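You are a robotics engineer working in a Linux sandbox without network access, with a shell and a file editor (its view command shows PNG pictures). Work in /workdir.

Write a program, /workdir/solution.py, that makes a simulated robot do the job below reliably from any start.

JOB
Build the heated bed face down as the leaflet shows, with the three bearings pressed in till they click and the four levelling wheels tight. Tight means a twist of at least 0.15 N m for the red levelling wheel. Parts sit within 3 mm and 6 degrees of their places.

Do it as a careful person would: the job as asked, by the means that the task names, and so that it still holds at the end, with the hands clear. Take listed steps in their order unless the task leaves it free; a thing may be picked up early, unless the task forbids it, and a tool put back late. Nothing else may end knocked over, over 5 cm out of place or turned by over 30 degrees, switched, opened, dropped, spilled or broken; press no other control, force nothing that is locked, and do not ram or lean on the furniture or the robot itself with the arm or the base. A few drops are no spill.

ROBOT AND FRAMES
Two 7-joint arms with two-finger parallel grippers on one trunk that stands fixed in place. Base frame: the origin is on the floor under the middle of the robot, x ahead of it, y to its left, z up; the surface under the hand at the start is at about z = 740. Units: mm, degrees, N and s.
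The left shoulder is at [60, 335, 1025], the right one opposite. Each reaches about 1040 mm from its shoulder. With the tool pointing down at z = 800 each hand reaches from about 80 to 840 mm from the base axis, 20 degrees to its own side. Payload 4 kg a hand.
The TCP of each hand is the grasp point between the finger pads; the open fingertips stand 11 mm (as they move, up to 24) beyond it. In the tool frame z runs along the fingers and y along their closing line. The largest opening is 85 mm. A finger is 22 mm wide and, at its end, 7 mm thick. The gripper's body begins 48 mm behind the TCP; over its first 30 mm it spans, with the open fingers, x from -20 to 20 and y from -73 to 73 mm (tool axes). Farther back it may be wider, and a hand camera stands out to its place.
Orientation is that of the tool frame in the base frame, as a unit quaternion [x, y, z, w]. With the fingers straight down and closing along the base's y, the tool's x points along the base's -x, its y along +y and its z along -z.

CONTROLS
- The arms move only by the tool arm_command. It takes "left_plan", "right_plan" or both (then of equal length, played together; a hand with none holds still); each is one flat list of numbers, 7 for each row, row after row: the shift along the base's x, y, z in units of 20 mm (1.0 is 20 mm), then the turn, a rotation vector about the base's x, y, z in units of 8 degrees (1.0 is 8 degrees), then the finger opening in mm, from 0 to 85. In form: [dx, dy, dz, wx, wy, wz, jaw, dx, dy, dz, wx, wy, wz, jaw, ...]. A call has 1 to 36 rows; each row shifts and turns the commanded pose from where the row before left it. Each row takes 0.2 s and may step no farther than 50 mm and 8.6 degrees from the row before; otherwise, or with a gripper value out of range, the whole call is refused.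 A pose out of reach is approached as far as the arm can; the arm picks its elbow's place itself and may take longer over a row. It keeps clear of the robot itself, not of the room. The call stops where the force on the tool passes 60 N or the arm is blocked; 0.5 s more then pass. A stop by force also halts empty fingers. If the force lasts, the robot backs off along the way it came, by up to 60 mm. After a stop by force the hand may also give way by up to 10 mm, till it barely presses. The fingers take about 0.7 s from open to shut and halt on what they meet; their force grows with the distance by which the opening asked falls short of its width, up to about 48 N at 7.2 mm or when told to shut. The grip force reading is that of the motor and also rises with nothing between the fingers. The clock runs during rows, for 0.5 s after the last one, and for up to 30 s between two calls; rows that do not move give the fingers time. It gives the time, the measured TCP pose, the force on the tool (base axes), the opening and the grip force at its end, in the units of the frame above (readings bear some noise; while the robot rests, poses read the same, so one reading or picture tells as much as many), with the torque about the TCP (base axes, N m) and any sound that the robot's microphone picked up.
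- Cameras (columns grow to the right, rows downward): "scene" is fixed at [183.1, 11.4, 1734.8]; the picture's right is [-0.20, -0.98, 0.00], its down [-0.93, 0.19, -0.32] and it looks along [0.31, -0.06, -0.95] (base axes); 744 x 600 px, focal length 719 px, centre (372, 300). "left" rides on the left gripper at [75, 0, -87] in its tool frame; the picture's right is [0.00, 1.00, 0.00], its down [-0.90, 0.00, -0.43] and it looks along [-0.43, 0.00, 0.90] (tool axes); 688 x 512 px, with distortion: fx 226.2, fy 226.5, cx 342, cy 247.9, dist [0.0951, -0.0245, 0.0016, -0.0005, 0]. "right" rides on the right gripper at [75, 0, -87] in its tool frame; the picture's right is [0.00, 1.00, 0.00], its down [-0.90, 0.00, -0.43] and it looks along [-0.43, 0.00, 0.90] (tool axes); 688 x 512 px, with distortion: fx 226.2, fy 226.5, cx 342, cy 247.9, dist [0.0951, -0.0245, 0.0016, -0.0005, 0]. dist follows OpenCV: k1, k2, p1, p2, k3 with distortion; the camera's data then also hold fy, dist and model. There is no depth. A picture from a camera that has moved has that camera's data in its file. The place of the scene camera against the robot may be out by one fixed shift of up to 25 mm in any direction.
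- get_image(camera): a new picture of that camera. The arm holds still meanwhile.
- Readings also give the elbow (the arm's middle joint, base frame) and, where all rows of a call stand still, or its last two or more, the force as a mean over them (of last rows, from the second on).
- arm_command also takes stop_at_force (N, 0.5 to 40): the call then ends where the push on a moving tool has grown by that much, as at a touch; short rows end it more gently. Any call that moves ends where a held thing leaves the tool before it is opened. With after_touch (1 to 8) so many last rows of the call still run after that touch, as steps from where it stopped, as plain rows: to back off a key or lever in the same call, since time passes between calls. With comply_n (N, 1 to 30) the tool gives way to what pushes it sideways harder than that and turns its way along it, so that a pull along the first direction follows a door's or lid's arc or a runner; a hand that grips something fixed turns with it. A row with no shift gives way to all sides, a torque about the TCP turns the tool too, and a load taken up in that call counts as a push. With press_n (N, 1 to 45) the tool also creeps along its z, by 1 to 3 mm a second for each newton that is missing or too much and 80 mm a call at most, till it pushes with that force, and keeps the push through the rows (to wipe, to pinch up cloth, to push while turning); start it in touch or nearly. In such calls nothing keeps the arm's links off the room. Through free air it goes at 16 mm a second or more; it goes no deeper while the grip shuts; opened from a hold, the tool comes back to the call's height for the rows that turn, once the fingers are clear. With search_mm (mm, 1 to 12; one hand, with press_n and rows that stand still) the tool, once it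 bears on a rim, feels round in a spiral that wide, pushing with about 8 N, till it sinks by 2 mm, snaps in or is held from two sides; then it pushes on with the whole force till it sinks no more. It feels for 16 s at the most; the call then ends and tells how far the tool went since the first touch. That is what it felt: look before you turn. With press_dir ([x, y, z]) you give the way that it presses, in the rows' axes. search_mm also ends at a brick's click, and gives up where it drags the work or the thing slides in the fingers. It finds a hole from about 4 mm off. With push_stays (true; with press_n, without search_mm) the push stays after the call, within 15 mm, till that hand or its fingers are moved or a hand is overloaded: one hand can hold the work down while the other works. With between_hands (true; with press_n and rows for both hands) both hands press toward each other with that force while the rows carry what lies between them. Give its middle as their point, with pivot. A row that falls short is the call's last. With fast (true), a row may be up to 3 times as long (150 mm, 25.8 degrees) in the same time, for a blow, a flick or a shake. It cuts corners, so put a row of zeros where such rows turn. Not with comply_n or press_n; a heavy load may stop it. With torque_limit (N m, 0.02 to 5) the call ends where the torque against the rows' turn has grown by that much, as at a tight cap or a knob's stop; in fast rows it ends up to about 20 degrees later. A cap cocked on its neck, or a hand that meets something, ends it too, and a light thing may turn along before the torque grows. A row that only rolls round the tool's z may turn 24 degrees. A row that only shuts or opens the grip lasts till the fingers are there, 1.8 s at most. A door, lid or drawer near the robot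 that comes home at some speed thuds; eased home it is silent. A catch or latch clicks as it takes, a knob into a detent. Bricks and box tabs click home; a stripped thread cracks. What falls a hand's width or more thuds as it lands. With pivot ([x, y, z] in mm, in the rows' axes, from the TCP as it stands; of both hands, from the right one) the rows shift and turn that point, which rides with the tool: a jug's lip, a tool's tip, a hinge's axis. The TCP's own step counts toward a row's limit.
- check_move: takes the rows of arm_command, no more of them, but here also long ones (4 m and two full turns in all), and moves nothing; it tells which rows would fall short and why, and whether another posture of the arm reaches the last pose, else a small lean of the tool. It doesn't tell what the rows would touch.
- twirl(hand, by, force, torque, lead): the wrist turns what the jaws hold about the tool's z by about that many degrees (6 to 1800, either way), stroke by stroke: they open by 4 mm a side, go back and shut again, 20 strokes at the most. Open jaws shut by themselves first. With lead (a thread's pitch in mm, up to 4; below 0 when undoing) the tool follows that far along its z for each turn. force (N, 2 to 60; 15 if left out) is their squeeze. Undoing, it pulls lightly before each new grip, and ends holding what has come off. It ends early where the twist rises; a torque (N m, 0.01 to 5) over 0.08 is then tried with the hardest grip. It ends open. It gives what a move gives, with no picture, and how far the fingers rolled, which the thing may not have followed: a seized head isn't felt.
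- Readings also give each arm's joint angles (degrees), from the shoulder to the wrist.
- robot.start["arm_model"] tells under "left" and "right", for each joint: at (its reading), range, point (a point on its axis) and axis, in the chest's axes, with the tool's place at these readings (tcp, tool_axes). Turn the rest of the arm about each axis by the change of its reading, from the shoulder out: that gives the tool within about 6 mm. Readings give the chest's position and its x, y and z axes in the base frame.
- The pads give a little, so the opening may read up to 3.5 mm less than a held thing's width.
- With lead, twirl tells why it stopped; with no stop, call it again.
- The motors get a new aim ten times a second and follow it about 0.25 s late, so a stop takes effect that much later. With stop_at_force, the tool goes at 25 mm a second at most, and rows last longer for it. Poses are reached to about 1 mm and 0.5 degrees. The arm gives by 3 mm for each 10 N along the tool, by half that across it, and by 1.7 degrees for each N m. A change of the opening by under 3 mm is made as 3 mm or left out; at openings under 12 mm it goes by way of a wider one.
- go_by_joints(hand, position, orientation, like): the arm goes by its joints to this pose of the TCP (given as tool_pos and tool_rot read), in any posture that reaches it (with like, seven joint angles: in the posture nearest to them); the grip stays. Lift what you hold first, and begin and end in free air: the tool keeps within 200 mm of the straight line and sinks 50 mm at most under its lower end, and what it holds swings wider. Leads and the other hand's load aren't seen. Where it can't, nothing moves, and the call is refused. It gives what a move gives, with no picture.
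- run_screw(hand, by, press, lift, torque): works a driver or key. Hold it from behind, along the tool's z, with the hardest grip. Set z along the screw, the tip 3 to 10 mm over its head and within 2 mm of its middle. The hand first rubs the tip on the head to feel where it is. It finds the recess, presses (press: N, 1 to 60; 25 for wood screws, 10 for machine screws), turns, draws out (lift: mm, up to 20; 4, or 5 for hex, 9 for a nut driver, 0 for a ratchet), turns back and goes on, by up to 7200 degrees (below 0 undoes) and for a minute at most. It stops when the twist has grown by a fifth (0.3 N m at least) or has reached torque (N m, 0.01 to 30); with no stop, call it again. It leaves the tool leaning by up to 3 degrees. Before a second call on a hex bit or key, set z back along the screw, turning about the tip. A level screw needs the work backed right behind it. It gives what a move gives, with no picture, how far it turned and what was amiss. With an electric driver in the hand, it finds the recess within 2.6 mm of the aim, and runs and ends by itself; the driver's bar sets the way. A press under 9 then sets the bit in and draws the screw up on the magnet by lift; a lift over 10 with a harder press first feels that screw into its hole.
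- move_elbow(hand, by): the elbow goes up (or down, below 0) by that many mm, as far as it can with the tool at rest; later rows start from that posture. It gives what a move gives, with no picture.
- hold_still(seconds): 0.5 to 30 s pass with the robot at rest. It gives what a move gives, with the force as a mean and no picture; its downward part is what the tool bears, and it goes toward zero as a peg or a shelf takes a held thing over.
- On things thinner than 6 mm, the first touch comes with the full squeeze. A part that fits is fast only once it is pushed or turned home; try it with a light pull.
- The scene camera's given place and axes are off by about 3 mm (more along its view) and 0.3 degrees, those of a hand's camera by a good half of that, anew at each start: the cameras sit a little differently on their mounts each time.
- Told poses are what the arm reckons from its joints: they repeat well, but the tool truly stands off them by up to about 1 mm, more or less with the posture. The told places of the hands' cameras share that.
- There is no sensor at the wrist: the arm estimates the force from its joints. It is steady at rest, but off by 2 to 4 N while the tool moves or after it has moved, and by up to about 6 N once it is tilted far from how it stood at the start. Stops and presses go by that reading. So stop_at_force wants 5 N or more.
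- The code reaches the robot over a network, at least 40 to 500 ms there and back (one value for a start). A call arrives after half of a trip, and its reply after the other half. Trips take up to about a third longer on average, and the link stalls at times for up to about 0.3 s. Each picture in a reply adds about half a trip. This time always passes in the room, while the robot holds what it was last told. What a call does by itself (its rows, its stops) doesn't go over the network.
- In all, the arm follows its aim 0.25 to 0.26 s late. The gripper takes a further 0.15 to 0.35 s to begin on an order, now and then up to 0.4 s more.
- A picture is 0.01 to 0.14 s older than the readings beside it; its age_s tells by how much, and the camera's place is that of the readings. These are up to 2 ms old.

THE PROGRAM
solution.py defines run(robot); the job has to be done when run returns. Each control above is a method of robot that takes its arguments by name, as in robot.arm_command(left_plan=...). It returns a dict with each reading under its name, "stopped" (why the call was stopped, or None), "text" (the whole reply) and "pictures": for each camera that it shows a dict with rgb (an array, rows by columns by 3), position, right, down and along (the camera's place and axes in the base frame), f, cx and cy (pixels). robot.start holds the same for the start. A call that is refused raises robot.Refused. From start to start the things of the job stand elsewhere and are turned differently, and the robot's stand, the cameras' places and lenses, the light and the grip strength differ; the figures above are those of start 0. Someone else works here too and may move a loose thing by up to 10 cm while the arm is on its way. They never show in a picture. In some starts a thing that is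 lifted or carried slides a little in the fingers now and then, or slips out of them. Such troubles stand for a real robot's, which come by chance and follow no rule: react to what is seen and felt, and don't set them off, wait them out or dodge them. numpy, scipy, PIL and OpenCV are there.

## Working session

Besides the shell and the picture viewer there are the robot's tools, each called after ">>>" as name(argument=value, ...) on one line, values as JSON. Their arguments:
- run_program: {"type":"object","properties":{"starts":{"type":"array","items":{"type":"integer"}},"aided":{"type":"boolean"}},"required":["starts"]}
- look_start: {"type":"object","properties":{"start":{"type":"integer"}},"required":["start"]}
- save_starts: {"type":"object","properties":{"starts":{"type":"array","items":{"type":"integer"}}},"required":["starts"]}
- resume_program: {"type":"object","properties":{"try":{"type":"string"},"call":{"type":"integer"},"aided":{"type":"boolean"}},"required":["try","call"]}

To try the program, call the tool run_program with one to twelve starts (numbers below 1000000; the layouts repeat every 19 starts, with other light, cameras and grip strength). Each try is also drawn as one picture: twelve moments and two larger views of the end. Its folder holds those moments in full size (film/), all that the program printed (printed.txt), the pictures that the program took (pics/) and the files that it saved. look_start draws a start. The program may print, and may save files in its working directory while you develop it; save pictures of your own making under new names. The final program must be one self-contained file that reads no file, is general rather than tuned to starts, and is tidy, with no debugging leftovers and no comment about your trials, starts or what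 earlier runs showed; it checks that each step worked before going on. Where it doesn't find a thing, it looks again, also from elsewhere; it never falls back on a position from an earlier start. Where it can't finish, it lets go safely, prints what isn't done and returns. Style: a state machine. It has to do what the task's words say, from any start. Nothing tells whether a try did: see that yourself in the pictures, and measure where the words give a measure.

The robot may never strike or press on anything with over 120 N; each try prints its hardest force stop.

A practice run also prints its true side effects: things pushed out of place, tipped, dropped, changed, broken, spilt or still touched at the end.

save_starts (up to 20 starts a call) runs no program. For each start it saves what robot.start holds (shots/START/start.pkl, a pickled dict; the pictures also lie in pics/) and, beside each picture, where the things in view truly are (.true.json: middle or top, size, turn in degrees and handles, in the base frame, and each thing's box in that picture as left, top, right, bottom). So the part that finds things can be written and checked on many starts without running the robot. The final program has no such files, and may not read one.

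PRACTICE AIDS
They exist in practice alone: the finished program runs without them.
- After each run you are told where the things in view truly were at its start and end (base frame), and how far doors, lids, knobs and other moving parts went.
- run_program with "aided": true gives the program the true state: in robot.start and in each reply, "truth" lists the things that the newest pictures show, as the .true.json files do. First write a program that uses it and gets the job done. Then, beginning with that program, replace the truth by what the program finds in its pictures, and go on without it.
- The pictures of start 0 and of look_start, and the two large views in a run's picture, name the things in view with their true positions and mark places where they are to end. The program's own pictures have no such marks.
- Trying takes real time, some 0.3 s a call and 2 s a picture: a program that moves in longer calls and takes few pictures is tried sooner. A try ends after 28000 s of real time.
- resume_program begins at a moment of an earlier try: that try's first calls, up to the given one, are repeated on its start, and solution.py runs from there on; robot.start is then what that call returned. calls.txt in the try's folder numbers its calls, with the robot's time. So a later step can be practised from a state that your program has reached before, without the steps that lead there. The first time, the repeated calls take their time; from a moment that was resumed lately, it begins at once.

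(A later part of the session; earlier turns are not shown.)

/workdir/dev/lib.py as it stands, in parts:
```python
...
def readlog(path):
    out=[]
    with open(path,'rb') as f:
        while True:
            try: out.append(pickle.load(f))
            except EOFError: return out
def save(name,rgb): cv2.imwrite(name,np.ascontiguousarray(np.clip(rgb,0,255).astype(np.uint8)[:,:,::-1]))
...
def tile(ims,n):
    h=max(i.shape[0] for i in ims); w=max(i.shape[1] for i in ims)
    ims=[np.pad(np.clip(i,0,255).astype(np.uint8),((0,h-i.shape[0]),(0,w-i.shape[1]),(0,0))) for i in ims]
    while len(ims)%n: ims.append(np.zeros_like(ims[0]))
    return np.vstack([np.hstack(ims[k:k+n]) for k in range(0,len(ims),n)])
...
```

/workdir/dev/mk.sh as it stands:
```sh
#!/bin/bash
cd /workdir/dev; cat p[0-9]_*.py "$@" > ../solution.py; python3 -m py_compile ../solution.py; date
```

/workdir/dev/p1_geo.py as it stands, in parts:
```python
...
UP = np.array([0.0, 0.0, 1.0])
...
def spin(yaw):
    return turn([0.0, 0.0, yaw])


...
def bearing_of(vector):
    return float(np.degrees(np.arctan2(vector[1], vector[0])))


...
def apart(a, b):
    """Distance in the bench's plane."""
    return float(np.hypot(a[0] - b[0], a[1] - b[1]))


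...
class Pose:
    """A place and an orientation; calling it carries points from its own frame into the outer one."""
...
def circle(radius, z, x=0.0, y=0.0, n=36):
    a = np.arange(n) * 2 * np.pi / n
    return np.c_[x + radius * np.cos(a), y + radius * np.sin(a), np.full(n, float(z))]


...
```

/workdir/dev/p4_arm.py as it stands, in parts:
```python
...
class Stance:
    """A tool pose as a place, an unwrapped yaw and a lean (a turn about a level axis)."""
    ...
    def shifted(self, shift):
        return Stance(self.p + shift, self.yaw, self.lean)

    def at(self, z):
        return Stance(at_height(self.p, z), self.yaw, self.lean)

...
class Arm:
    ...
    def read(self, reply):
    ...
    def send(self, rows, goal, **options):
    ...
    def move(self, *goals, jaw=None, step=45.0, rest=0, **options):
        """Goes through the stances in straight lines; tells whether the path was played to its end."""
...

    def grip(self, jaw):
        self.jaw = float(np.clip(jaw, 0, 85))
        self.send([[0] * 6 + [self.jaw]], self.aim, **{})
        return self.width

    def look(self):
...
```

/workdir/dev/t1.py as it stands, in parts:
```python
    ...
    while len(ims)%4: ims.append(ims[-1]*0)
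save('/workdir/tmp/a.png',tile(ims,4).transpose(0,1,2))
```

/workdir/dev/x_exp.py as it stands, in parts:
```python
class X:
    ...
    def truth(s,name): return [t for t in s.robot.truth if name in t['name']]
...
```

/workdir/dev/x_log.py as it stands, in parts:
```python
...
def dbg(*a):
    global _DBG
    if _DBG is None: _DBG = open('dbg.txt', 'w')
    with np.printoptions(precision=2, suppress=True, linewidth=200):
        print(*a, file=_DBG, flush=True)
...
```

View /workdir/runs/010_start17/film.png

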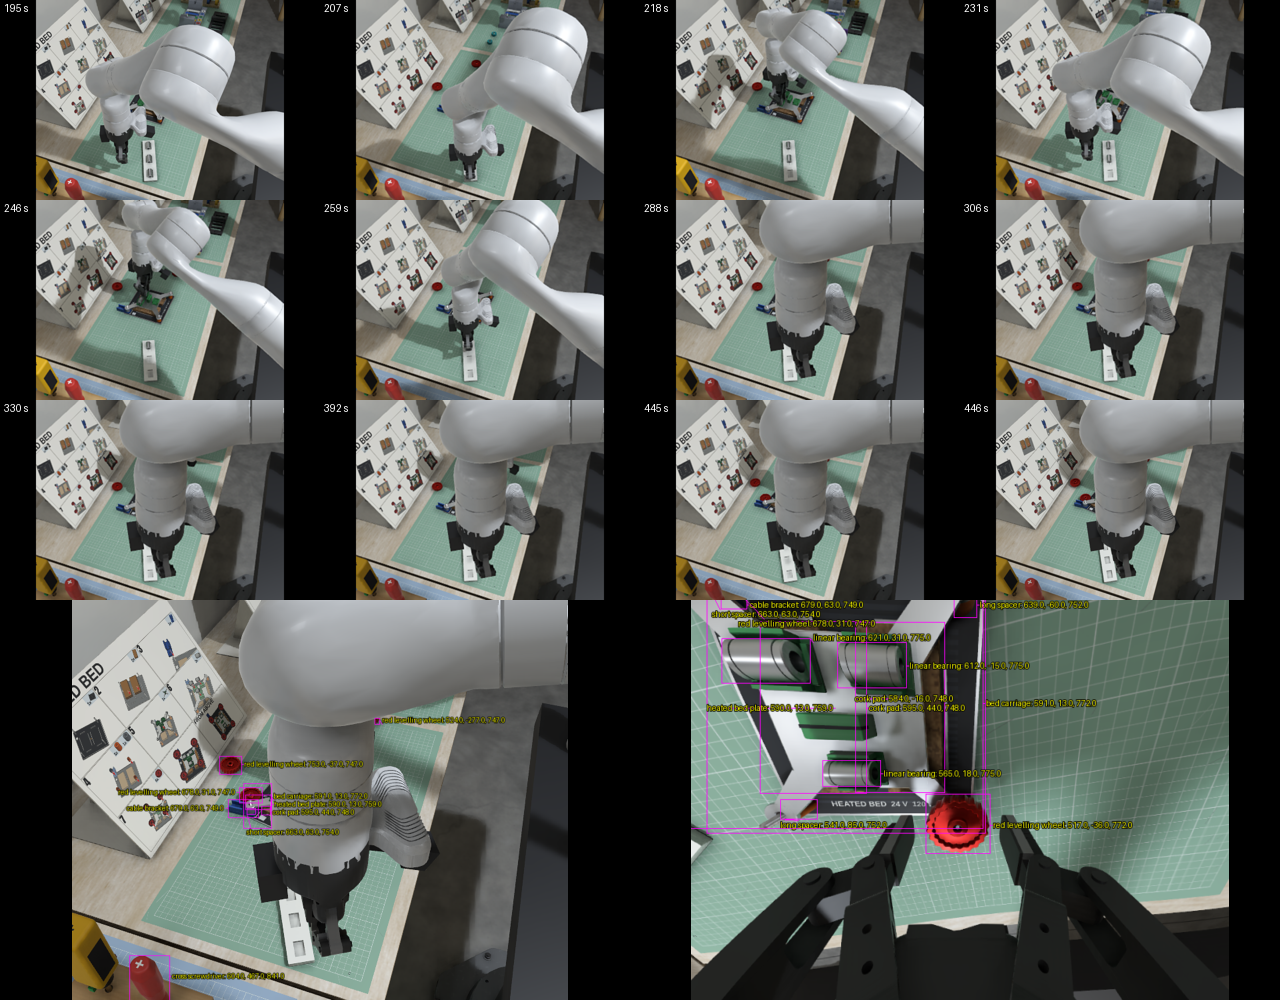

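```bash
cd /workdir/dev; python3 - <<'E'
s=open('p4_arm.py').read()
s=s.replace('''    def grip(self, jaw):''','''    def roll(self, by, step=24.0, **options):
        """Turns the upright tool on the spot; tells how far it went."""
        before = self.measured.yaw
        n = int(np.ceil(abs(by) / step))
        self.send([[0, 0, 0, 0, 0, by / n / 8, self.jaw]] * n, Stance(self.aim.p, self.aim.yaw + by), **options)
        return self.measured.yaw - before

    def grip(self, jaw):''')
open('p4_arm.py','w').write(s)
E
cat > e5.py <<'E'
def run(robot):
    s=X(robot,Pose([582.3,22.4,740],spin(-92.5))); a=s.R; a.jaw=34
    a.aim=Stance(a.aim.p,a.aim.yaw); p0=a.aim.p.copy(); az=bearing_of(p0-a.shoulder); total=0
    def rep(tag):
        a.look(); w=[t for t in s.truth('wheel') if t['centre'][2]>760]; p=s.truth('plate')
        dbg(tag,'total %.0f'%total,'yaw %.0f'%a.measured.yaw,a.measured.p-p0,a.measured.lean,'T',a.reply['right_ft_torque'],'wheel',[(t['centre'],t['yaw']) for t in w],'plate',[(t['centre'],t['yaw']) for t in p],'call',s.robot.n)
    rep('start')
    for k in range(7):
        room=a.measured.yaw-(az-325)
        d=a.roll(-room,step=23.9,press_n=20,torque_limit=0.2); total-=d; st=a.reply['stopped']; rep('stroke')
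        if st: break
        a.grip(52); a.aim=Stance(p0,a.aim.yaw); a.roll(az-10-a.aim.yaw,step=23.9); a.grip(34); rep('regrip')
        if total>1500: break
    for k in range(4):
        if a.measured.yaw<az-320: break
        d=a.roll(-5,step=2.5,press_n=20); total-=d; rep('more')
    a.grip(52); a.move(a.aim.at(830)); rep('end')
E
./mk.sh x_log.py x_exp.py e5.py
```

```text
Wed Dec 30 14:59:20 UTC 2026
```

>>> resume_program(try="010_start17", call=231, aided=true)

```text
start 17: the program ran to its end; ended at 329 s after 20 calls; force stops 0; side effects: none; picture: runs/011_start17/film.png
truly, at the start (base frame, mm): heated bed plate middle [578.0, 25.0, 759.0], turned -93.0 degrees; cork pad middle [647.0, -116.0, 745.0], turned -116.0 degrees; cork pad middle [733.0, -287.0, 745.0], turned -78.0 degrees; cable bracket middle [421.0, -144.0, 748.0], turned -178.0 degrees; short spacer middle [377.0, 190.0, 747.0], turned -126.0 degrees; long spacer middle [430.0, 26.0, 749.0], turned 133.0 degrees; long spacer middle [425.0, 249.0, 749.0], turned 2.0 degrees; long spacer middle [396.0, -12.0, 749.0], turned -100.0 degrees; bed carriage middle [677.0, 240.0, 751.0], turned -70.0 degrees; red levelling wheel middle [524.0, -277.0, 747.0], turned 155.0 degrees; red levelling wheel middle [634.0, -203.0, 747.0], turned -87.0 degrees; red levelling wheel middle [532.0, -175.0, 747.0], turned -48.0 degrees; red levelling wheel middle [735.0, -18.0, 747.0], turned -117.0 degrees; linear bearing middle [478.0, 298.0, 752.0], turned -67.0 degrees; linear bearing middle [498.0, 252.0, 752.0], turned -67.0 degrees; linear bearing middle [518.0, 206.0, 752.0], turned -67.0 degrees
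truly, at the end (base frame, mm): heated bed plate middle [532.0, 52.0, 759.0], turned -100.0 degrees; cork pad middle [537.0, 81.0, 748.0], turned -100.0 degrees; cork pad middle [528.0, 24.0, 748.0], turned -100.0 degrees; cable bracket middle [620.0, 98.0, 749.0], turned -102.0 degrees; short spacer middle [604.0, 102.0, 754.0], turned 101.0 degrees; long spacer middle [461.0, 1.0, 752.0], turned 69.0 degrees; long spacer middle [482.0, 123.0, 752.0], turned 64.0 degrees; long spacer middle [583.0, -20.0, 752.0], turned -114.0 degrees; bed carriage middle [532.0, 53.0, 772.0], turned -100.0 degrees; red levelling wheel middle [524.0, -277.0, 747.0], turned 155.0 degrees; red levelling wheel middle [460.0, 2.0, 774.0], turned 60.0 degrees; red levelling wheel middle [735.0, -18.0, 747.0], turned -117.0 degrees; linear bearing middle [561.0, 71.0, 775.0], turned -100.0 degrees; linear bearing middle [553.0, 25.0, 775.0], turned -100.0 degrees; linear bearing middle [506.0, 57.0, 775.0], turned -100.0 degrees; cross screwdriver middle [604.0, 467.0, 841.0], turned 0.0 degrees
```

```bash
cd /workdir; cut -c1-420 runs/011_start17/dbg.txt
```

```text
start total 0 yaw -137 [0.72 0.2  0.34] [ 0.17  0.19 -0.  ] T [0.03, 0.15, 0.3] wheel [([517.0, -36.0, 775.0], -124.0)] plate [([582.0, 23.0, 759.0], -93.0)] call 1
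  #2 t=310.8 arm_command {'press_n': 20, 'torque_limit': 0.2} r [517.2, -36.3, 793.2] F [-6.6, -2.9, 19.9] T [-0.23, 0.13, 0.19] w 40.9 | 
stroke total 154 yaw -292 [ 0.98  0.07 -0.52] [ 0.42 -0.41  0.  ] T [-0.23, 0.13, 0.19] wheel [([518.0, -36.0, 774.0], 82.0)] plate [([583.0, 24.0, 759.0], -93.0)] call 3
regrip total 154 yaw 23 [  0.69   0.32 -12.51] [ 0.02 -0.11  0.  ] T [-0.14, 0.11, 0.08] wheel [([456.0, -10.0, 774.0], 60.0)] plate [([528.0, 40.0, 759.0], -100.0)] call 7
  #8 t=320.6 arm_command {'press_n': 20, 'torque_limit': 0.2} r [517.6, -36.5, 774.6] F [-0.5, 0.2, -1.1] T [-0.13, 0.02, 0.08] w 33.6 | stopped in row 1 (right hand): the torque grew by the amount asked; the commanded pose is now the measured one
stroke total 166 yaw 11 [  1.39  -0.   -18.94] [ 0.01 -0.11  0.  ] T [-0.13, 0.02, 0.08] wheel [([456.0, -10.0, 774.0], 60.0)] plate [([528.0, 40.0, 759.0], -100.0)] call 9
  #10 t=321.7 arm_command {'press_n': 20} r [516.5, -34.7, 769.8] F [-4.2, -1.3, 11.9] T [0.19, -0.04, 0.31] w 34.0 | 
more total 171 yaw 7 [  0.34   1.77 -23.81] [ 0.59 -0.2   0.  ] T [0.19, -0.04, 0.31] wheel [([456.0, -10.0, 774.0], 60.0)] plate [([528.0, 40.0, 759.0], -100.0)] call 11
  #12 t=322.9 arm_command {'press_n': 20} r [514.9, -31.5, 769.3] F [-7.7, 0.4, 18.4] T [0.47, 0.12, 0.41] w 34.8 | 
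more total 175 yaw 2 [ -1.28   4.94 -24.3 ] [ 1.15 -0.21  0.  ] T [0.47, 0.12, 0.41] wheel [([456.0, -10.0, 774.0], 60.0)] plate [([528.0, 40.0, 759.0], -100.0)] call 13
  #14 t=324.1 arm_command {'press_n': 20} r [515.8, -30.3, 768.7] F [-6.6, 2.7, 19.2] T [0.44, -0.02, 0.35] w 35.5 | 
more total 180 yaw -3 [ -0.37   6.21 -24.91] [ 1.36 -0.38  0.  ] T [0.44, -0.02, 0.35] wheel [([458.0, -10.0, 774.0], 60.0)] plate [([531.0, 39.0, 759.0], -101.0)] call 15
  #16 t=325.3 arm_command {'press_n': 20} r [517.2, -34.9, 763.2] F [-2.8, 0.1, 12.2] T [-0.28, 0.05, 0.27] w 35.1 | 
more total 186 yaw -8 [  1.05   1.65 -30.42] [ 0.11 -0.01  0.  ] T [-0.28, 0.05, 0.27] wheel [([458.0, -10.0, 774.0], 60.0)] plate [([531.0, 39.0, 759.0], -101.0)] call 17
end total 186 yaw -9 [ 1.31  0.03 30.7 ] [ 0.11 -0.01  0.  ] T [-0.23, 0.13, 0.06] wheel [([460.0, 2.0, 774.0], 60.0)] plate [([532.0, 52.0, 759.0], -100.0)] call 20
```

```bash
cd /workdir/dev; cat > /tmp/s.py <<'E'
import sys; sys.path.insert(0,'/workdir/dev')
from lib import *
def tr(run,a,b):
    L=readlog(f'/workdir/runs/{run}/log.pkl')
    for i,(n,k,d) in enumerate(L):
        if a<=i<=b and n!='get_image':
            h='left' if 'left_plan' in k else 'right'; pl=np.array(k.get(h+'_plan',[0]*7)).reshape(-1,7)
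            print(i,d['time'],n,len(pl),'sum',(pl[:,:6].sum(0)*[20,20,20,8,8,8]).round(1),pl[-1,6],{x:y for x,y in k.items() if 'plan' not in x},d[h+'_tool_pos'],d[h+'_force'],d[h+'_ft_torque'],d[h+'_grip_width'])
if __name__=='__main__':
    tr('011_start17',0,9); tr('009_start17',24,29); tr('009_start17',39,46); tr('009_start17',63,68)
E
python3 /tmp/s.py; cp /tmp/s.py tr.py
```

```text
0 306.1 start 1 sum [0 0 0 0 0 0] 0 {} [517.0, -36.5, 793.8] [0.0, 0.0, 1.6] [0.03, 0.15, 0.3] 40.9
2 310.8 arm_command 7 sum [   0.     0.     0.     0.     0.  -154.4] 34.0 {'press_n': 20, 'torque_limit': 0.2} [517.2, -36.3, 793.2] [-6.6, -2.9, 19.9] [-0.23, 0.13, 0.19] 40.9
4 312.8 arm_command 1 sum [0. 0. 0. 0. 0. 0.] 52.0 {} [517.4, -36.2, 793.2] [-0.6, 1.2, 0.1] [-0.21, -0.03, 0.11] 51.7
5 318.0 arm_command 14 sum [  0.    0.    0.    0.    0.  314.9] 52.0 {} [517.3, -35.6, 781.6] [-0.9, 0.3, 0.0] [-0.02, -0.04, 0.14] 51.7
6 319.2 arm_command 1 sum [0. 0. 0. 0. 0. 0.] 34.0 {} [516.9, -36.1, 781.1] [-0.1, 0.8, -0.2] [-0.14, 0.11, 0.08] 33.6
8 320.6 arm_command 14 sum [   0.     0.     0.     0.     0.  -314.9] 34.0 {'press_n': 20, 'torque_limit': 0.2} [517.6, -36.5, 774.6] [-0.5, 0.2, -1.1] [-0.13, 0.02, 0.08] 33.6
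24 226.2 arm_command 1 sum [ 0.   0.  -1.5  0.   0.   0. ] 16.0 {'stop_at_force': 40} [605.9, 45.4, 794.4] [-6.8, 2.1, 29.1] [0.34, 0.15, -0.11] 23.9
26 228.2 arm_command 1 sum [0. 0. 0. 0. 0. 0.] 32.0 {} [605.5, 45.9, 794.7] [-1.2, -0.9, 2.1] [0.17, -0.09, -0.04] 31.5
27 229.0 arm_command 1 sum [ 0.   0.  36.1  0.   0.   0. ] 32.0 {} [604.1, 46.6, 812.0] [-1.8, -0.2, 1.0] [0.13, -0.18, -0.24] 31.5
29 231.4 arm_command 8 sum [-51.4 229.    3.   -0.1  -0.   25. ] 34.0 {} [551.9, 275.4, 814.8] [-1.4, -0.9, 1.2] [0.2, -0.07, -0.1] 34.8
39 246.0 arm_command 18 sum [  0.   -0.2 -17.2   0.   -0.    0. ] 16.0 {'stop_at_force': 6} [605.7, 0.2, 795.8] [-2.9, -0.6, 4.2] [0.01, -0.25, 0.09] 23.9
41 248.6 arm_command 9 sum [0. 0. 0. 0. 0. 0.] 16.0 {'press_n': 45} [606.5, -0.1, 793.8] [-15.6, 8.2, 45.1] [0.28, 0.03, 0.02] 23.9
43 250.8 arm_command 1 sum [0. 0. 0. 0. 0. 0.] 32.0 {} [606.8, 0.1, 794.2] [-2.3, -1.0, 3.5] [0.15, -0.38, -0.04] 31.5
44 252.4 arm_command 1 sum [ 0.   0.  36.2  0.   0.   0. ] 32.0 {} [605.5, -0.6, 801.3] [-2.6, -1.2, 2.8] [0.23, -0.39, -0.14] 31.5
46 254.8 arm_command 8 sum [-32.9 230.3  13.8   0.3   0.1  26.2] 34.0 {} [573.0, 230.4, 815.1] [-0.8, -0.8, 1.9] [0.16, -0.06, -0.02] 34.8
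63 277.2 arm_command 17 sum [ -0.1  -0.1 -16.   -0.    0.    0.1] 0.0 {'stop_at_force': 6} [556.4, 25.7, 805.2] [-0.7, -2.4, 2.8] [0.47, 0.05, -0.02] 0.0
64 279.6 arm_command 9 sum [0. 0. 0. 0. 0. 0.] 0.0 {'press_n': 45} [557.0, 24.9, 804.8] [-13.4, 7.5, 45.1] [0.68, 0.3, -0.02] 0.0
66 280.6 arm_command 1 sum [ 0.   0.  25.3  0.   0.   0. ] 0.0 {} [556.8, 25.6, 805.6] [-1.7, -0.7, 5.6] [0.34, -0.03, 0.01] 0.0
68 284.4 arm_command 14 sum [-156.3  394.6  254.5   -0.3    0.1   32.6] 0.0 {} [399.8, 421.1, 1057.7] [0.1, -1.1, -0.2] [0.21, -0.04, -0.15] 0.0
```

```bash
cd /workdir/dev; cat > e5.py <<'E'
def run(robot):
    s=X(robot,Pose([582.3,22.4,740],spin(-92.5))); a=s.R; a.jaw=34
    a.aim=Stance(a.aim.p,a.aim.yaw); p0=a.aim.p.copy(); az=bearing_of(p0-a.shoulder); total=0
    def rep(tag):
        a.look(); w=[t for t in s.truth('wheel') if t['centre'][2]>760]; p=s.truth('plate')
        dbg(tag,'total %.0f'%total,'yaw %.0f'%a.measured.yaw,a.measured.p-p0,a.measured.lean,'T',a.reply['right_ft_torque'],'wheel',[(t['centre'],t['yaw']) for t in w],'plate',[(t['centre'],t['yaw']) for t in p],'call',s.robot.n)
    def regrip():
        a.grip(54); a.move(a.aim.shifted(UP*40)); a.aim=a.measured; a.roll(az-5-a.aim.yaw,step=23.9)
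        a.move(Stance(p0-UP*total/360*0.8,az-12),step=10); a.grip(34); rep('regrip')
    rep('start')
    for k in range(7):
        room=a.measured.yaw-(az-325)
        d=a.roll(-room,step=16,press_n=20,torque_limit=0.2); total-=d; st=a.reply['stopped']; rep('stroke')
        if st: break
        regrip()
        if total>1500: break
    regrip()
    for k in range(6):
        d=a.roll(-6,step=2,press_n=20); total-=d; rep('more')
    a.grip(54); a.move(a.aim.shifted(UP*50)); rep('end')
E
./mk.sh x_log.py x_exp.py e5.py
```

```text
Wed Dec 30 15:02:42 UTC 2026
```

>>> resume_program(try="010_start17", call=231, aided=true)

```text
start 17: the program ran to its end; ended at 355 s after 32 calls; force stops 0; side effects: none; picture: runs/012_start17/film.png
truly, at the start (base frame, mm): heated bed plate middle [578.0, 25.0, 759.0], turned -93.0 degrees; cork pad middle [647.0, -116.0, 745.0], turned -116.0 degrees; cork pad middle [733.0, -287.0, 745.0], turned -78.0 degrees; cable bracket middle [421.0, -144.0, 748.0], turned -178.0 degrees; short spacer middle [377.0, 190.0, 747.0], turned -126.0 degrees; long spacer middle [430.0, 26.0, 749.0], turned 133.0 degrees; long spacer middle [425.0, 249.0, 749.0], turned 2.0 degrees; long spacer middle [396.0, -12.0, 749.0], turned -100.0 degrees; bed carriage middle [677.0, 240.0, 751.0], turned -70.0 degrees; red levelling wheel middle [524.0, -277.0, 747.0], turned 155.0 degrees; red levelling wheel middle [634.0, -203.0, 747.0], turned -87.0 degrees; red levelling wheel middle [532.0, -175.0, 747.0], turned -48.0 degrees; red levelling wheel middle [735.0, -18.0, 747.0], turned -117.0 degrees; linear bearing middle [478.0, 298.0, 752.0], turned -67.0 degrees; linear bearing middle [498.0, 252.0, 752.0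], turned -67.0 degrees; linear bearing middle [518.0, 206.0, 752.0], turned -67.0 degrees
truly, at the end (base frame, mm): heated bed plate middle [583.0, 24.0, 759.0], turned -92.0 degrees; cork pad middle [584.0, 54.0, 748.0], turned -92.0 degrees; cork pad middle [582.0, -6.0, 748.0], turned -92.0 degrees; cable bracket middle [664.0, 82.0, 749.0], turned -93.0 degrees; short spacer middle [648.0, 83.0, 754.0], turned 109.0 degrees; long spacer middle [518.0, -36.0, 752.0], turned 76.0 degrees; long spacer middle [524.0, 88.0, 752.0], turned 72.0 degrees; long spacer middle [643.0, -41.0, 752.0], turned -107.0 degrees; bed carriage middle [584.0, 24.0, 772.0], turned -92.0 degrees; red levelling wheel middle [524.0, -277.0, 747.0], turned 155.0 degrees; red levelling wheel middle [518.0, -36.0, 774.0], turned 151.0 degrees; red levelling wheel middle [735.0, -18.0, 747.0], turned -117.0 degrees; linear bearing middle [611.0, 46.0, 775.0], turned -92.0 degrees; linear bearing middle [609.0, 0.0, 775.0], turned -93.0 degrees; linear bearing middle [558.0, 25.0, 775.0], turned -92.0 degrees; cross screwdriver middle [604.0, 467.0, 841.0], turned 0.0 degrees
```

```bash
cd /workdir; cut -c1-330 runs/012_start17/dbg.txt
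```

```text
start total 0 yaw -137 [0.72 0.2  0.34] [ 0.17  0.19 -0.  ] T [0.03, 0.15, 0.3] wheel [([517.0, -36.0, 775.0], -124.0)] plate [([582.0, 23.0, 759.0], -93.0)] call 1
  #2 t=311.6 arm_command {'press_n': 20, 'torque_limit': 0.2} r [517.4, -36.2, 793.2] F [-6.5, -3.2, 18.6] T [-0.18, 0.2, 0.21] w 40.9 | 
stroke total 154 yaw -292 [ 1.16  0.16 -0.51] [ 0.29 -0.22  0.  ] T [-0.18, 0.2, 0.21] wheel [([518.0, -36.0, 774.0], 82.0)] plate [([583.0, 24.0, 759.0], -93.0)] call 3
regrip total 154 yaw 21 [-0.83 -0.54  0.17] [ 0. -0.  0.] T [-0.17, -0.09, 0.25] wheel [([518.0, -36.0, 775.0], 82.0)] plate [([583.0, 24.0, 759.0], -93.0)] call 9
  #10 t=332.7 arm_command {'press_n': 20, 'torque_limit': 0.2} r [518.1, -37.7, 786.9] F [-0.4, 0.3, 0.2] T [-0.16, 0.09, 0.27] w 41.6 | stopped in row 17 (right hand): the torque grew by the amount asked; the commanded pose is now the measured one
stroke total 407 yaw -232 [ 1.96 -1.34 -6.86] [ 0.52 -0.76  0.  ] T [-0.16, 0.09, 0.27] wheel [([518.0, -36.0, 774.0], -165.0)] plate [([583.0, 24.0, 759.0], -92.0)] call 11
regrip total 407 yaw 21 [ 0.08 -0.06 -1.08] [-0.63 -0.35  0.  ] T [-0.02, 0.07, 0.3] wheel [([518.0, -36.0, 774.0], -165.0)] plate [([583.0, 24.0, 759.0], -92.0)] call 17
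  #18 t=344.2 arm_command {'press_n': 20} r [516.7, -36.1, 791.5] F [-5.8, -4.1, 18.0] T [-0.04, -0.15, 0.23] w 41.6 | 
more total 413 yaw 15 [ 0.6   0.3  -2.25] [-0.65 -0.32  0.  ] T [-0.04, -0.15, 0.23] wheel [([518.0, -36.0, 774.0], -173.0)] plate [([583.0, 24.0, 759.0], -92.0)] call 19
  #20 t=345.6 arm_command {'press_n': 20} r [517.4, -36.1, 789.4] F [-1.9, -2.4, 17.6] T [-0.26, 0.21, 0.21] w 40.5 | 
more total 419 yaw 9 [ 1.31  0.36 -4.36] [-0.43 -0.38  0.  ] T [-0.26, 0.21, 0.21] wheel [([518.0, -36.0, 774.0], 175.0)] plate [([583.0, 24.0, 759.0], -92.0)] call 21
  #22 t=347.0 arm_command {'press_n': 20} r [517.5, -35.9, 789.4] F [-4.0, -3.4, 20.3] T [-0.21, 0.04, 0.25] w 40.5 | 
more total 425 yaw 3 [ 1.43  0.56 -4.36] [-0.56 -0.36  0.  ] T [-0.21, 0.04, 0.25] wheel [([518.0, -36.0, 774.0], 169.0)] plate [([583.0, 24.0, 759.0], -92.0)] call 23
  #24 t=348.4 arm_command {'press_n': 20} r [517.6, -35.8, 789.3] F [-3.0, -3.4, 19.3] T [-0.17, 0.01, 0.35] w 40.5 | 
more total 431 yaw -3 [ 1.54  0.7  -4.44] [-0.58 -0.33  0.  ] T [-0.17, 0.01, 0.35] wheel [([518.0, -35.0, 774.0], 163.0)] plate [([583.0, 24.0, 759.0], -92.0)] call 25
  #26 t=349.8 arm_command {'press_n': 20} r [517.7, -35.7, 789.3] F [-2.8, -2.9, 20.5] T [-0.11, 0.13, 0.28] w 40.5 | 
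more total 437 yaw -9 [ 1.65  0.8  -4.44] [-0.59 -0.18  0.  ] T [-0.11, 0.13, 0.28] wheel [([519.0, -35.0, 774.0], 157.0)] plate [([583.0, 24.0, 759.0], -92.0)] call 27
  #28 t=351.1 arm_command {'press_n': 20} r [517.8, -35.6, 789.3] F [-3.1, -3.0, 18.8] T [-0.22, 0.04, 0.4] w 40.5 | 
more total 443 yaw -15 [ 1.75  0.92 -4.43] [-0.6  -0.15  0.  ] T [-0.22, 0.04, 0.4] wheel [([519.0, -35.0, 774.0], 151.0)] plate [([583.0, 24.0, 759.0], -92.0)] call 29
end total 443 yaw -15 [ 0.55  0.23 34.68] [-0.68  0.09  0.  ] T [-0.19, 0.24, 0.09] wheel [([518.0, -36.0, 774.0], 151.0)] plate [([583.0, 24.0, 759.0], -92.0)] call 32
```

```bash
cd /workdir/dev; cat > e6.py <<'E'
def run(robot):
    s=X(robot,Pose([584,21,740],spin(-95))); a=s.R; a.jaw=56
    p0=np.array([516.6,-36.2,791.]); az=bearing_of(p0-a.shoulder); total=0
    def rep(tag,look=True):
        if look: a.look()
        w=[t for t in s.truth('wheel') if t['centre'][2]>760]; p=s.truth('plate')
        dbg(tag,'yaw %.1f'%a.measured.yaw,a.measured.p-p0,'w',a.width,'F',a.force,'T',a.reply['right_ft_torque'],'wheel',[(t['centre'],t['yaw']) for t in w] if look else '','plate',[(t['centre'],t['yaw']) for t in p] if look else '','call',s.robot.n)
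    def regrip(y):
        a.grip(56); a.move(a.aim.shifted(UP*40)); a.aim=a.measured; a.roll(y+7-a.aim.yaw,step=23.9)
        a.move(Stance(p0,y),step=10); a.grip(20); rep('regrip')
    regrip(-80)
    for F,lim in ((None,0.04),(6,0.1),(12,0.15),(12,0.25),(20,0.25),(20,0.35),(30,0.5)):
        o={} if F is None else {'press_n':F}
        if F: a.move(a.aim,rest=3,**o); rep('pressed',False)
        a.roll(-24,step=3,torque_limit=lim,**o); rep(f'F={F} lim={lim} {bool(a.reply["stopped"])}')
        regrip(-80)
    a.grip(54); a.move(a.aim.shifted(UP*50)); rep('end')
E
./mk.sh x_log.py x_exp.py e6.py
```

```text
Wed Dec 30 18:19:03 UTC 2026
```

>>> resume_program(try="010_start17", call=235, aided=true)

```text
start 17: the program ran to its end; ended at 471 s after 71 calls; force stops 0; side effects: none; picture: runs/013_start17/film.png
truly, at the start (base frame, mm): heated bed plate middle [578.0, 25.0, 759.0], turned -93.0 degrees; cork pad middle [647.0, -116.0, 745.0], turned -116.0 degrees; cork pad middle [733.0, -287.0, 745.0], turned -78.0 degrees; cable bracket middle [421.0, -144.0, 748.0], turned -178.0 degrees; short spacer middle [377.0, 190.0, 747.0], turned -126.0 degrees; long spacer middle [430.0, 26.0, 749.0], turned 133.0 degrees; long spacer middle [425.0, 249.0, 749.0], turned 2.0 degrees; long spacer middle [396.0, -12.0, 749.0], turned -100.0 degrees; bed carriage middle [677.0, 240.0, 751.0], turned -70.0 degrees; red levelling wheel middle [524.0, -277.0, 747.0], turned 155.0 degrees; red levelling wheel middle [634.0, -203.0, 747.0], turned -87.0 degrees; red levelling wheel middle [532.0, -175.0, 747.0], turned -48.0 degrees; red levelling wheel middle [735.0, -18.0, 747.0], turned -117.0 degrees; linear bearing middle [478.0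, 298.0, 752.0], turned -67.0 degrees; linear bearing middle [498.0, 252.0, 752.0], turned -67.0 degrees; linear bearing middle [518.0, 206.0, 752.0], turned -67.0 degrees
truly, at the end (base frame, mm): heated bed plate middle [603.0, -21.0, 759.0], turned -126.0 degrees; cork pad middle [619.0, 4.0, 748.0], turned -125.0 degrees; cork pad middle [585.0, -45.0, 748.0], turned -126.0 degrees; cable bracket middle [703.0, -15.0, 749.0], turned -121.0 degrees; short spacer middle [690.0, -7.0, 754.0], turned 81.0 degrees; long spacer middle [516.0, -35.0, 752.0], turned 43.0 degrees; long spacer middle [588.0, 65.0, 752.0], turned 38.0 degrees; long spacer middle [617.0, -108.0, 752.0], turned -140.0 degrees; bed carriage middle [603.0, -21.0, 772.0], turned -126.0 degrees; red levelling wheel middle [524.0, -277.0, 747.0], turned 155.0 degrees; red levelling wheel middle [634.0, -203.0, 747.0], turned -87.0 degrees; red levelling wheel middle [516.0, -35.0, 772.0], turned 124.0 degrees; red levelling wheel middle [750.0, -34.0, 747.0], turned -73.0 degrees; linear bearing middle [638.0, -18.0, 775.0], turned -126.0 degrees; linear bearing middle [611.0, -55.0, 775.0], turned -126.0 degrees; linear bearing middle [582.0, -6.0, 775.0], turned -125.0 degrees
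```

```bash
cd /workdir; cut -c1-260 runs/013_start17/dbg.txt | grep -v '^  #.*| $'
```

```text
regrip yaw -79.8 [0.83 0.48 0.27] w 40.9 F [-1.6  0.4  2.9] T [-0.23, -0.11, 0.33] wheel [([517.0, -36.0, 772.0], -153.0)] plate [([584.0, 21.0, 759.0], -95.0)] call 6
F=None lim=0.04 False yaw -103.8 [1.28 0.4  0.25] w 40.9 F [-1.4  1.1  1.6] T [0.03, -0.27, 0.25] wheel [([518.0, -36.0, 772.0], -177.0)] plate [([601.0, -8.0, 759.0], -117.0)] call 8
regrip yaw -80.0 [-0.28  0.63 -0.37] w 41.6 F [2.1 1.8 1. ] T [-0.3, 0.17, 0.22] wheel [([516.0, -36.0, 772.0], -177.0)] plate [([600.0, -9.0, 759.0], -117.0)] call 14
pressed yaw -80.0 [-0.28  0.63 -0.37] w 41.6 F [0.5 0.2 7.3] T [-0.36, 0.32, 0.31] wheel  plate  call 15
  #16 t=411.9 arm_command {'torque_limit': 0.1, 'press_n': 6} r [515.2, -36.0, 790.1] F [0.7, -0.7, 2.9] T [-0.16, 0.21, 0.31] w 41.6 | stopped in row 2 (right hand): the torque grew by the amount asked; the commanded pose is now the measured one
F=6 lim=0.1 True yaw -80.3 [-0.48  0.32 -0.45] w 41.6 F [ 0.7 -0.7  2.9] T [-0.16, 0.21, 0.31] wheel [([516.0, -36.0, 772.0], -177.0)] plate [([599.0, -8.0, 759.0], -117.0)] call 17
regrip yaw -80.1 [ 0.1  -0.36  0.23] w 41.6 F [-0.5  0.2  1.2] T [-0.13, 0.01, 0.17] wheel [([516.0, -36.0, 772.0], -177.0)] plate [([600.0, -8.0, 759.0], -117.0)] call 23
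pressed yaw -80.0 [ 0.1  -0.26  0.13] w 41.6 F [-3.3 -2.1 12.9] T [-0.26, 0.04, 0.27] wheel  plate  call 24
  #25 t=420.2 arm_command {'torque_limit': 0.15, 'press_n': 12} r [515.6, -36.8, 790.7] F [-1.2, 0.1, 1.9] T [-0.21, -0.12, 0.3] w 41.6 | stopped in row 2 (right hand): the torque grew by the amount asked; the commanded pose is now the measured one
F=12 lim=0.15 True yaw -80.7 [-0.14 -0.46  0.14] w 41.6 F [-1.2  0.1  1.9] T [-0.21, -0.12, 0.3] wheel [([516.0, -36.0, 772.0], -178.0)] plate [([599.0, -7.0, 759.0], -115.0)] call 26
regrip yaw -79.8 [ 0.26  0.25 -0.27] w 41.6 F [-1.7  1.4  1.1] T [-0.2, -0.17, 0.21] wheel [([517.0, -36.0, 772.0], -178.0)] plate [([599.0, -6.0, 759.0], -115.0)] call 32
pressed yaw -79.7 [ 0.36  0.35 -0.27] w 41.6 F [-3.5 -1.  11.3] T [-0.36, -0.09, 0.26] wheel  plate  call 33
F=12 lim=0.25 False yaw -103.4 [ 1.47  0.47 -0.39] w 41.6 F [-0.3 -1.9 10.4] T [-0.11, -0.06, 0.43] wheel [([518.0, -35.0, 772.0], 158.0)] plate [([605.0, -23.0, 759.0], -127.0)] call 35
regrip yaw -80.0 [0.81 0.26 0.13] w 42.0 F [0.4 0.9 1.7] T [-0.03, -0.15, 0.08] wheel [([517.0, -35.0, 772.0], 158.0)] plate [([604.0, -23.0, 759.0], -127.0)] call 41
pressed yaw -79.9 [ 0.81  0.36 -0.07] w 42.0 F [-4.1 -3.1 19.7] T [-0.06, -0.01, 0.15] wheel  plate  call 42
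  #43 t=439.2 arm_command {'torque_limit': 0.25, 'press_n': 20} r [515.7, -36.2, 789.6] F [-0.6, 1.6, 0.6] T [-0.4, 0.31, 0.1] w 42.0 | stopped in row 2 (right hand): the torque grew by the amount asked; the commanded pose is now the measured one
F=20 lim=0.25 True yaw -81.0 [ 0.03  0.16 -0.96] w 42.0 F [-0.6  1.6  0.6] T [-0.4, 0.31, 0.1] wheel [([517.0, -36.0, 772.0], 160.0)] plate [([603.0, -21.0, 759.0], -125.0)] call 44
regrip yaw -80.0 [ 0.13  0.46 -0.18] w 42.0 F [-0.5  1.1  1.8] T [-0.27, 0.04, 0.31] wheel [([517.0, -35.0, 772.0], 160.0)] plate [([603.0, -21.0, 759.0], -125.0)] call 50
pressed yaw -80.0 [ 0.13  0.66 -0.68] w 42.0 F [-5.3 -2.9 18.3] T [-0.34, 0.06, 0.26] wheel  plate  call 51
F=20 lim=0.35 False yaw -103.2 [ 0.73  3.54 -3.9 ] w 40.9 F [-4.6  0.  19.9] T [-0.1, -0.32, 0.31] wheel [([517.0, -35.0, 772.0], 149.0)] plate [([603.0, -21.0, 759.0], -125.0)] call 53
regrip yaw -80.2 [ 0.03 -0.24  0.61] w 41.2 F [0.3 0.6 3.9] T [-0.21, 0.18, 0.32] wheel [([516.0, -35.0, 772.0], 149.0)] plate [([603.0, -21.0, 759.0], -125.0)] call 59
pressed yaw -79.8 [ 0.13  0.76 -3.69] w 40.9 F [-5.9 -3.3 22.6] T [-0.17, 0.02, 0.42] wheel  plate  call 60
F=30 lim=0.5 False yaw -103.6 [ 0.32  1.83 -4.21] w 40.9 F [-7.3 -3.7 30.5] T [-0.14, -0.23, 0.58] wheel [([517.0, -34.0, 772.0], 123.0)] plate [([603.0, -20.0, 759.0], -126.0)] call 62
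regrip yaw -80.2 [-0.05 -0.16 -0.32] w 41.6 F [0.5 1.2 0.3] T [-0.07, -0.04, 0.29] wheel [([516.0, -35.0, 772.0], 123.0)] plate [([603.0, -21.0, 759.0], -126.0)] call 68
end yaw -80.2 [-0.14 -0.25 50.15] w 54.3 F [-0.4  0.8 -1.1] T [-0.26, 0.03, 0.1] wheel [([516.0, -35.0, 772.0], 124.0)] plate [([603.0, -21.0, 759.0], -126.0)] call 71
```

```bash
cd /workdir/dev; cat > lay.py <<'E'
from lib import *
COL={'plate':(60,60,60),'pad':(200,150,80),'bracket':(40,80,220),'short':(150,150,170),'long':(255,130,0),'carriage':(0,160,60),'wheel':(220,0,0),'bearing':(120,120,120)}
def draw(T,s=0.6):
    im=np.full((int(620*s),int(1100*s),3),245,np.uint8)
    def px(p): p=np.atleast_2d(p); return np.round(np.c_[(550-p[:,1])*s,(920-p[:,0])*s]).astype(np.int32)
    for sy in (335,-335): cv2.circle(im,tuple(px([60,sy])[0].tolist()),int(715*s),(180,180,255),1)
    for t in T:
        k=[k for k in COL if k in t['name']]; c=COL[k[0]] if k else (200,0,200)
        if 'size' not in t: continue
        P=Pose([*t['centre'][:2],0],spin(t.get('yaw',0))); w,h=t['size'][0]/2,t['size'][1]/2
        if k and k[0] in('short','long','wheel'): cv2.circle(im,tuple(px(P.p)[0].tolist()),int(w*s),c,-1)
        else: cv2.polylines(im,[px(P([[-w,-h,0],[w,-h,0],[w,h,0],[-w,h,0]]))],True,c,2)
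        if k and k[0]=='plate': cv2.polylines(im,[px(P([[-62,52,0],[-62,104,0]]))],False,(40,80,220),5)
    return im
if __name__=='__main__':
    ims=[]
    for i in range(19):
        T={}
        for t in truth(i)+truth(i+19): T[(t['name'],tuple(t['centre']))]=t
        im=draw(T.values()); cv2.putText(im,str(i),(5,25),0,0.9,(0,0,0),2); ims.append(im)
        d=lambda t:min(apart(t['centre'],(60,335)),apart(t['centre'],(60,-335)))
        print(i,[(t['centre'][:2],t['yaw']) for t in T.values() if 'plate' in t['name']],'far',[(t['name'].split()[-1],int(d(t))) for t in T.values() if d(t)>705 and any(k in t['name'] for k in COL)])
    save('/workdir/tmp/a.png',tile(ims,3))
E
python3 lay.py
```

```text
0 [([632.0, 15.0], -112.0)] far [('pad', 748)]
1 [([677.0, -22.0], 54.0)] far []
2 [([640.0, -73.0], -95.0)] far [('pad', 734), ('spacer', 776)]
3 [([656.0, 79.0], 161.0)] far [('spacer', 731)]
4 [([585.0, -94.0], -156.0)] far []
5 [([708.0, -30.0], -1.0)] far [('pad', 779), ('plate', 716), ('spacer', 835)]
6 [([567.0, 32.0], -93.0)] far [('spacer', 776), ('spacer', 776)]
7 [([595.0, 43.0], -96.0)] far [('bracket', 740), ('pad', 716), ('pad', 736), ('pad', 736)]
8 [([607.0, 149.0], 94.0), ([607.0, 150.0], 95.0)] far [('spacer', 711), ('spacer', 711)]
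9 [([650.0, 68.0], -92.0)] far [('pad', 733), ('pad', 786), ('spacer', 793)]
10 [([640.0, 72.0], 90.0)] far [('pad', 769), ('wheel', 715)]
11 [([592.0, 19.0], -86.0)] far [('wheel', 783)]
12 [([625.0, 204.0], -119.0), ([626.0, 203.0], -119.0)] far [('pad', 716), ('pad', 716)]
13 [([652.0, 42.0], -86.0)] far [('wheel', 788)]
14 [([627.0, -5.0], -82.0)] far [('pad', 774), ('pad', 771)]
15 [([666.0, 110.0], 88.0)] far [('pad', 708), ('pad', 707)]
16 [([621.0, -6.0], -88.0)] far [('spacer', 777)]
17 [([578.0, 25.0], -93.0)] far [('wheel', 745)]
18 [([678.0, 45.0], -85.0)] far [('pad', 742)]
```

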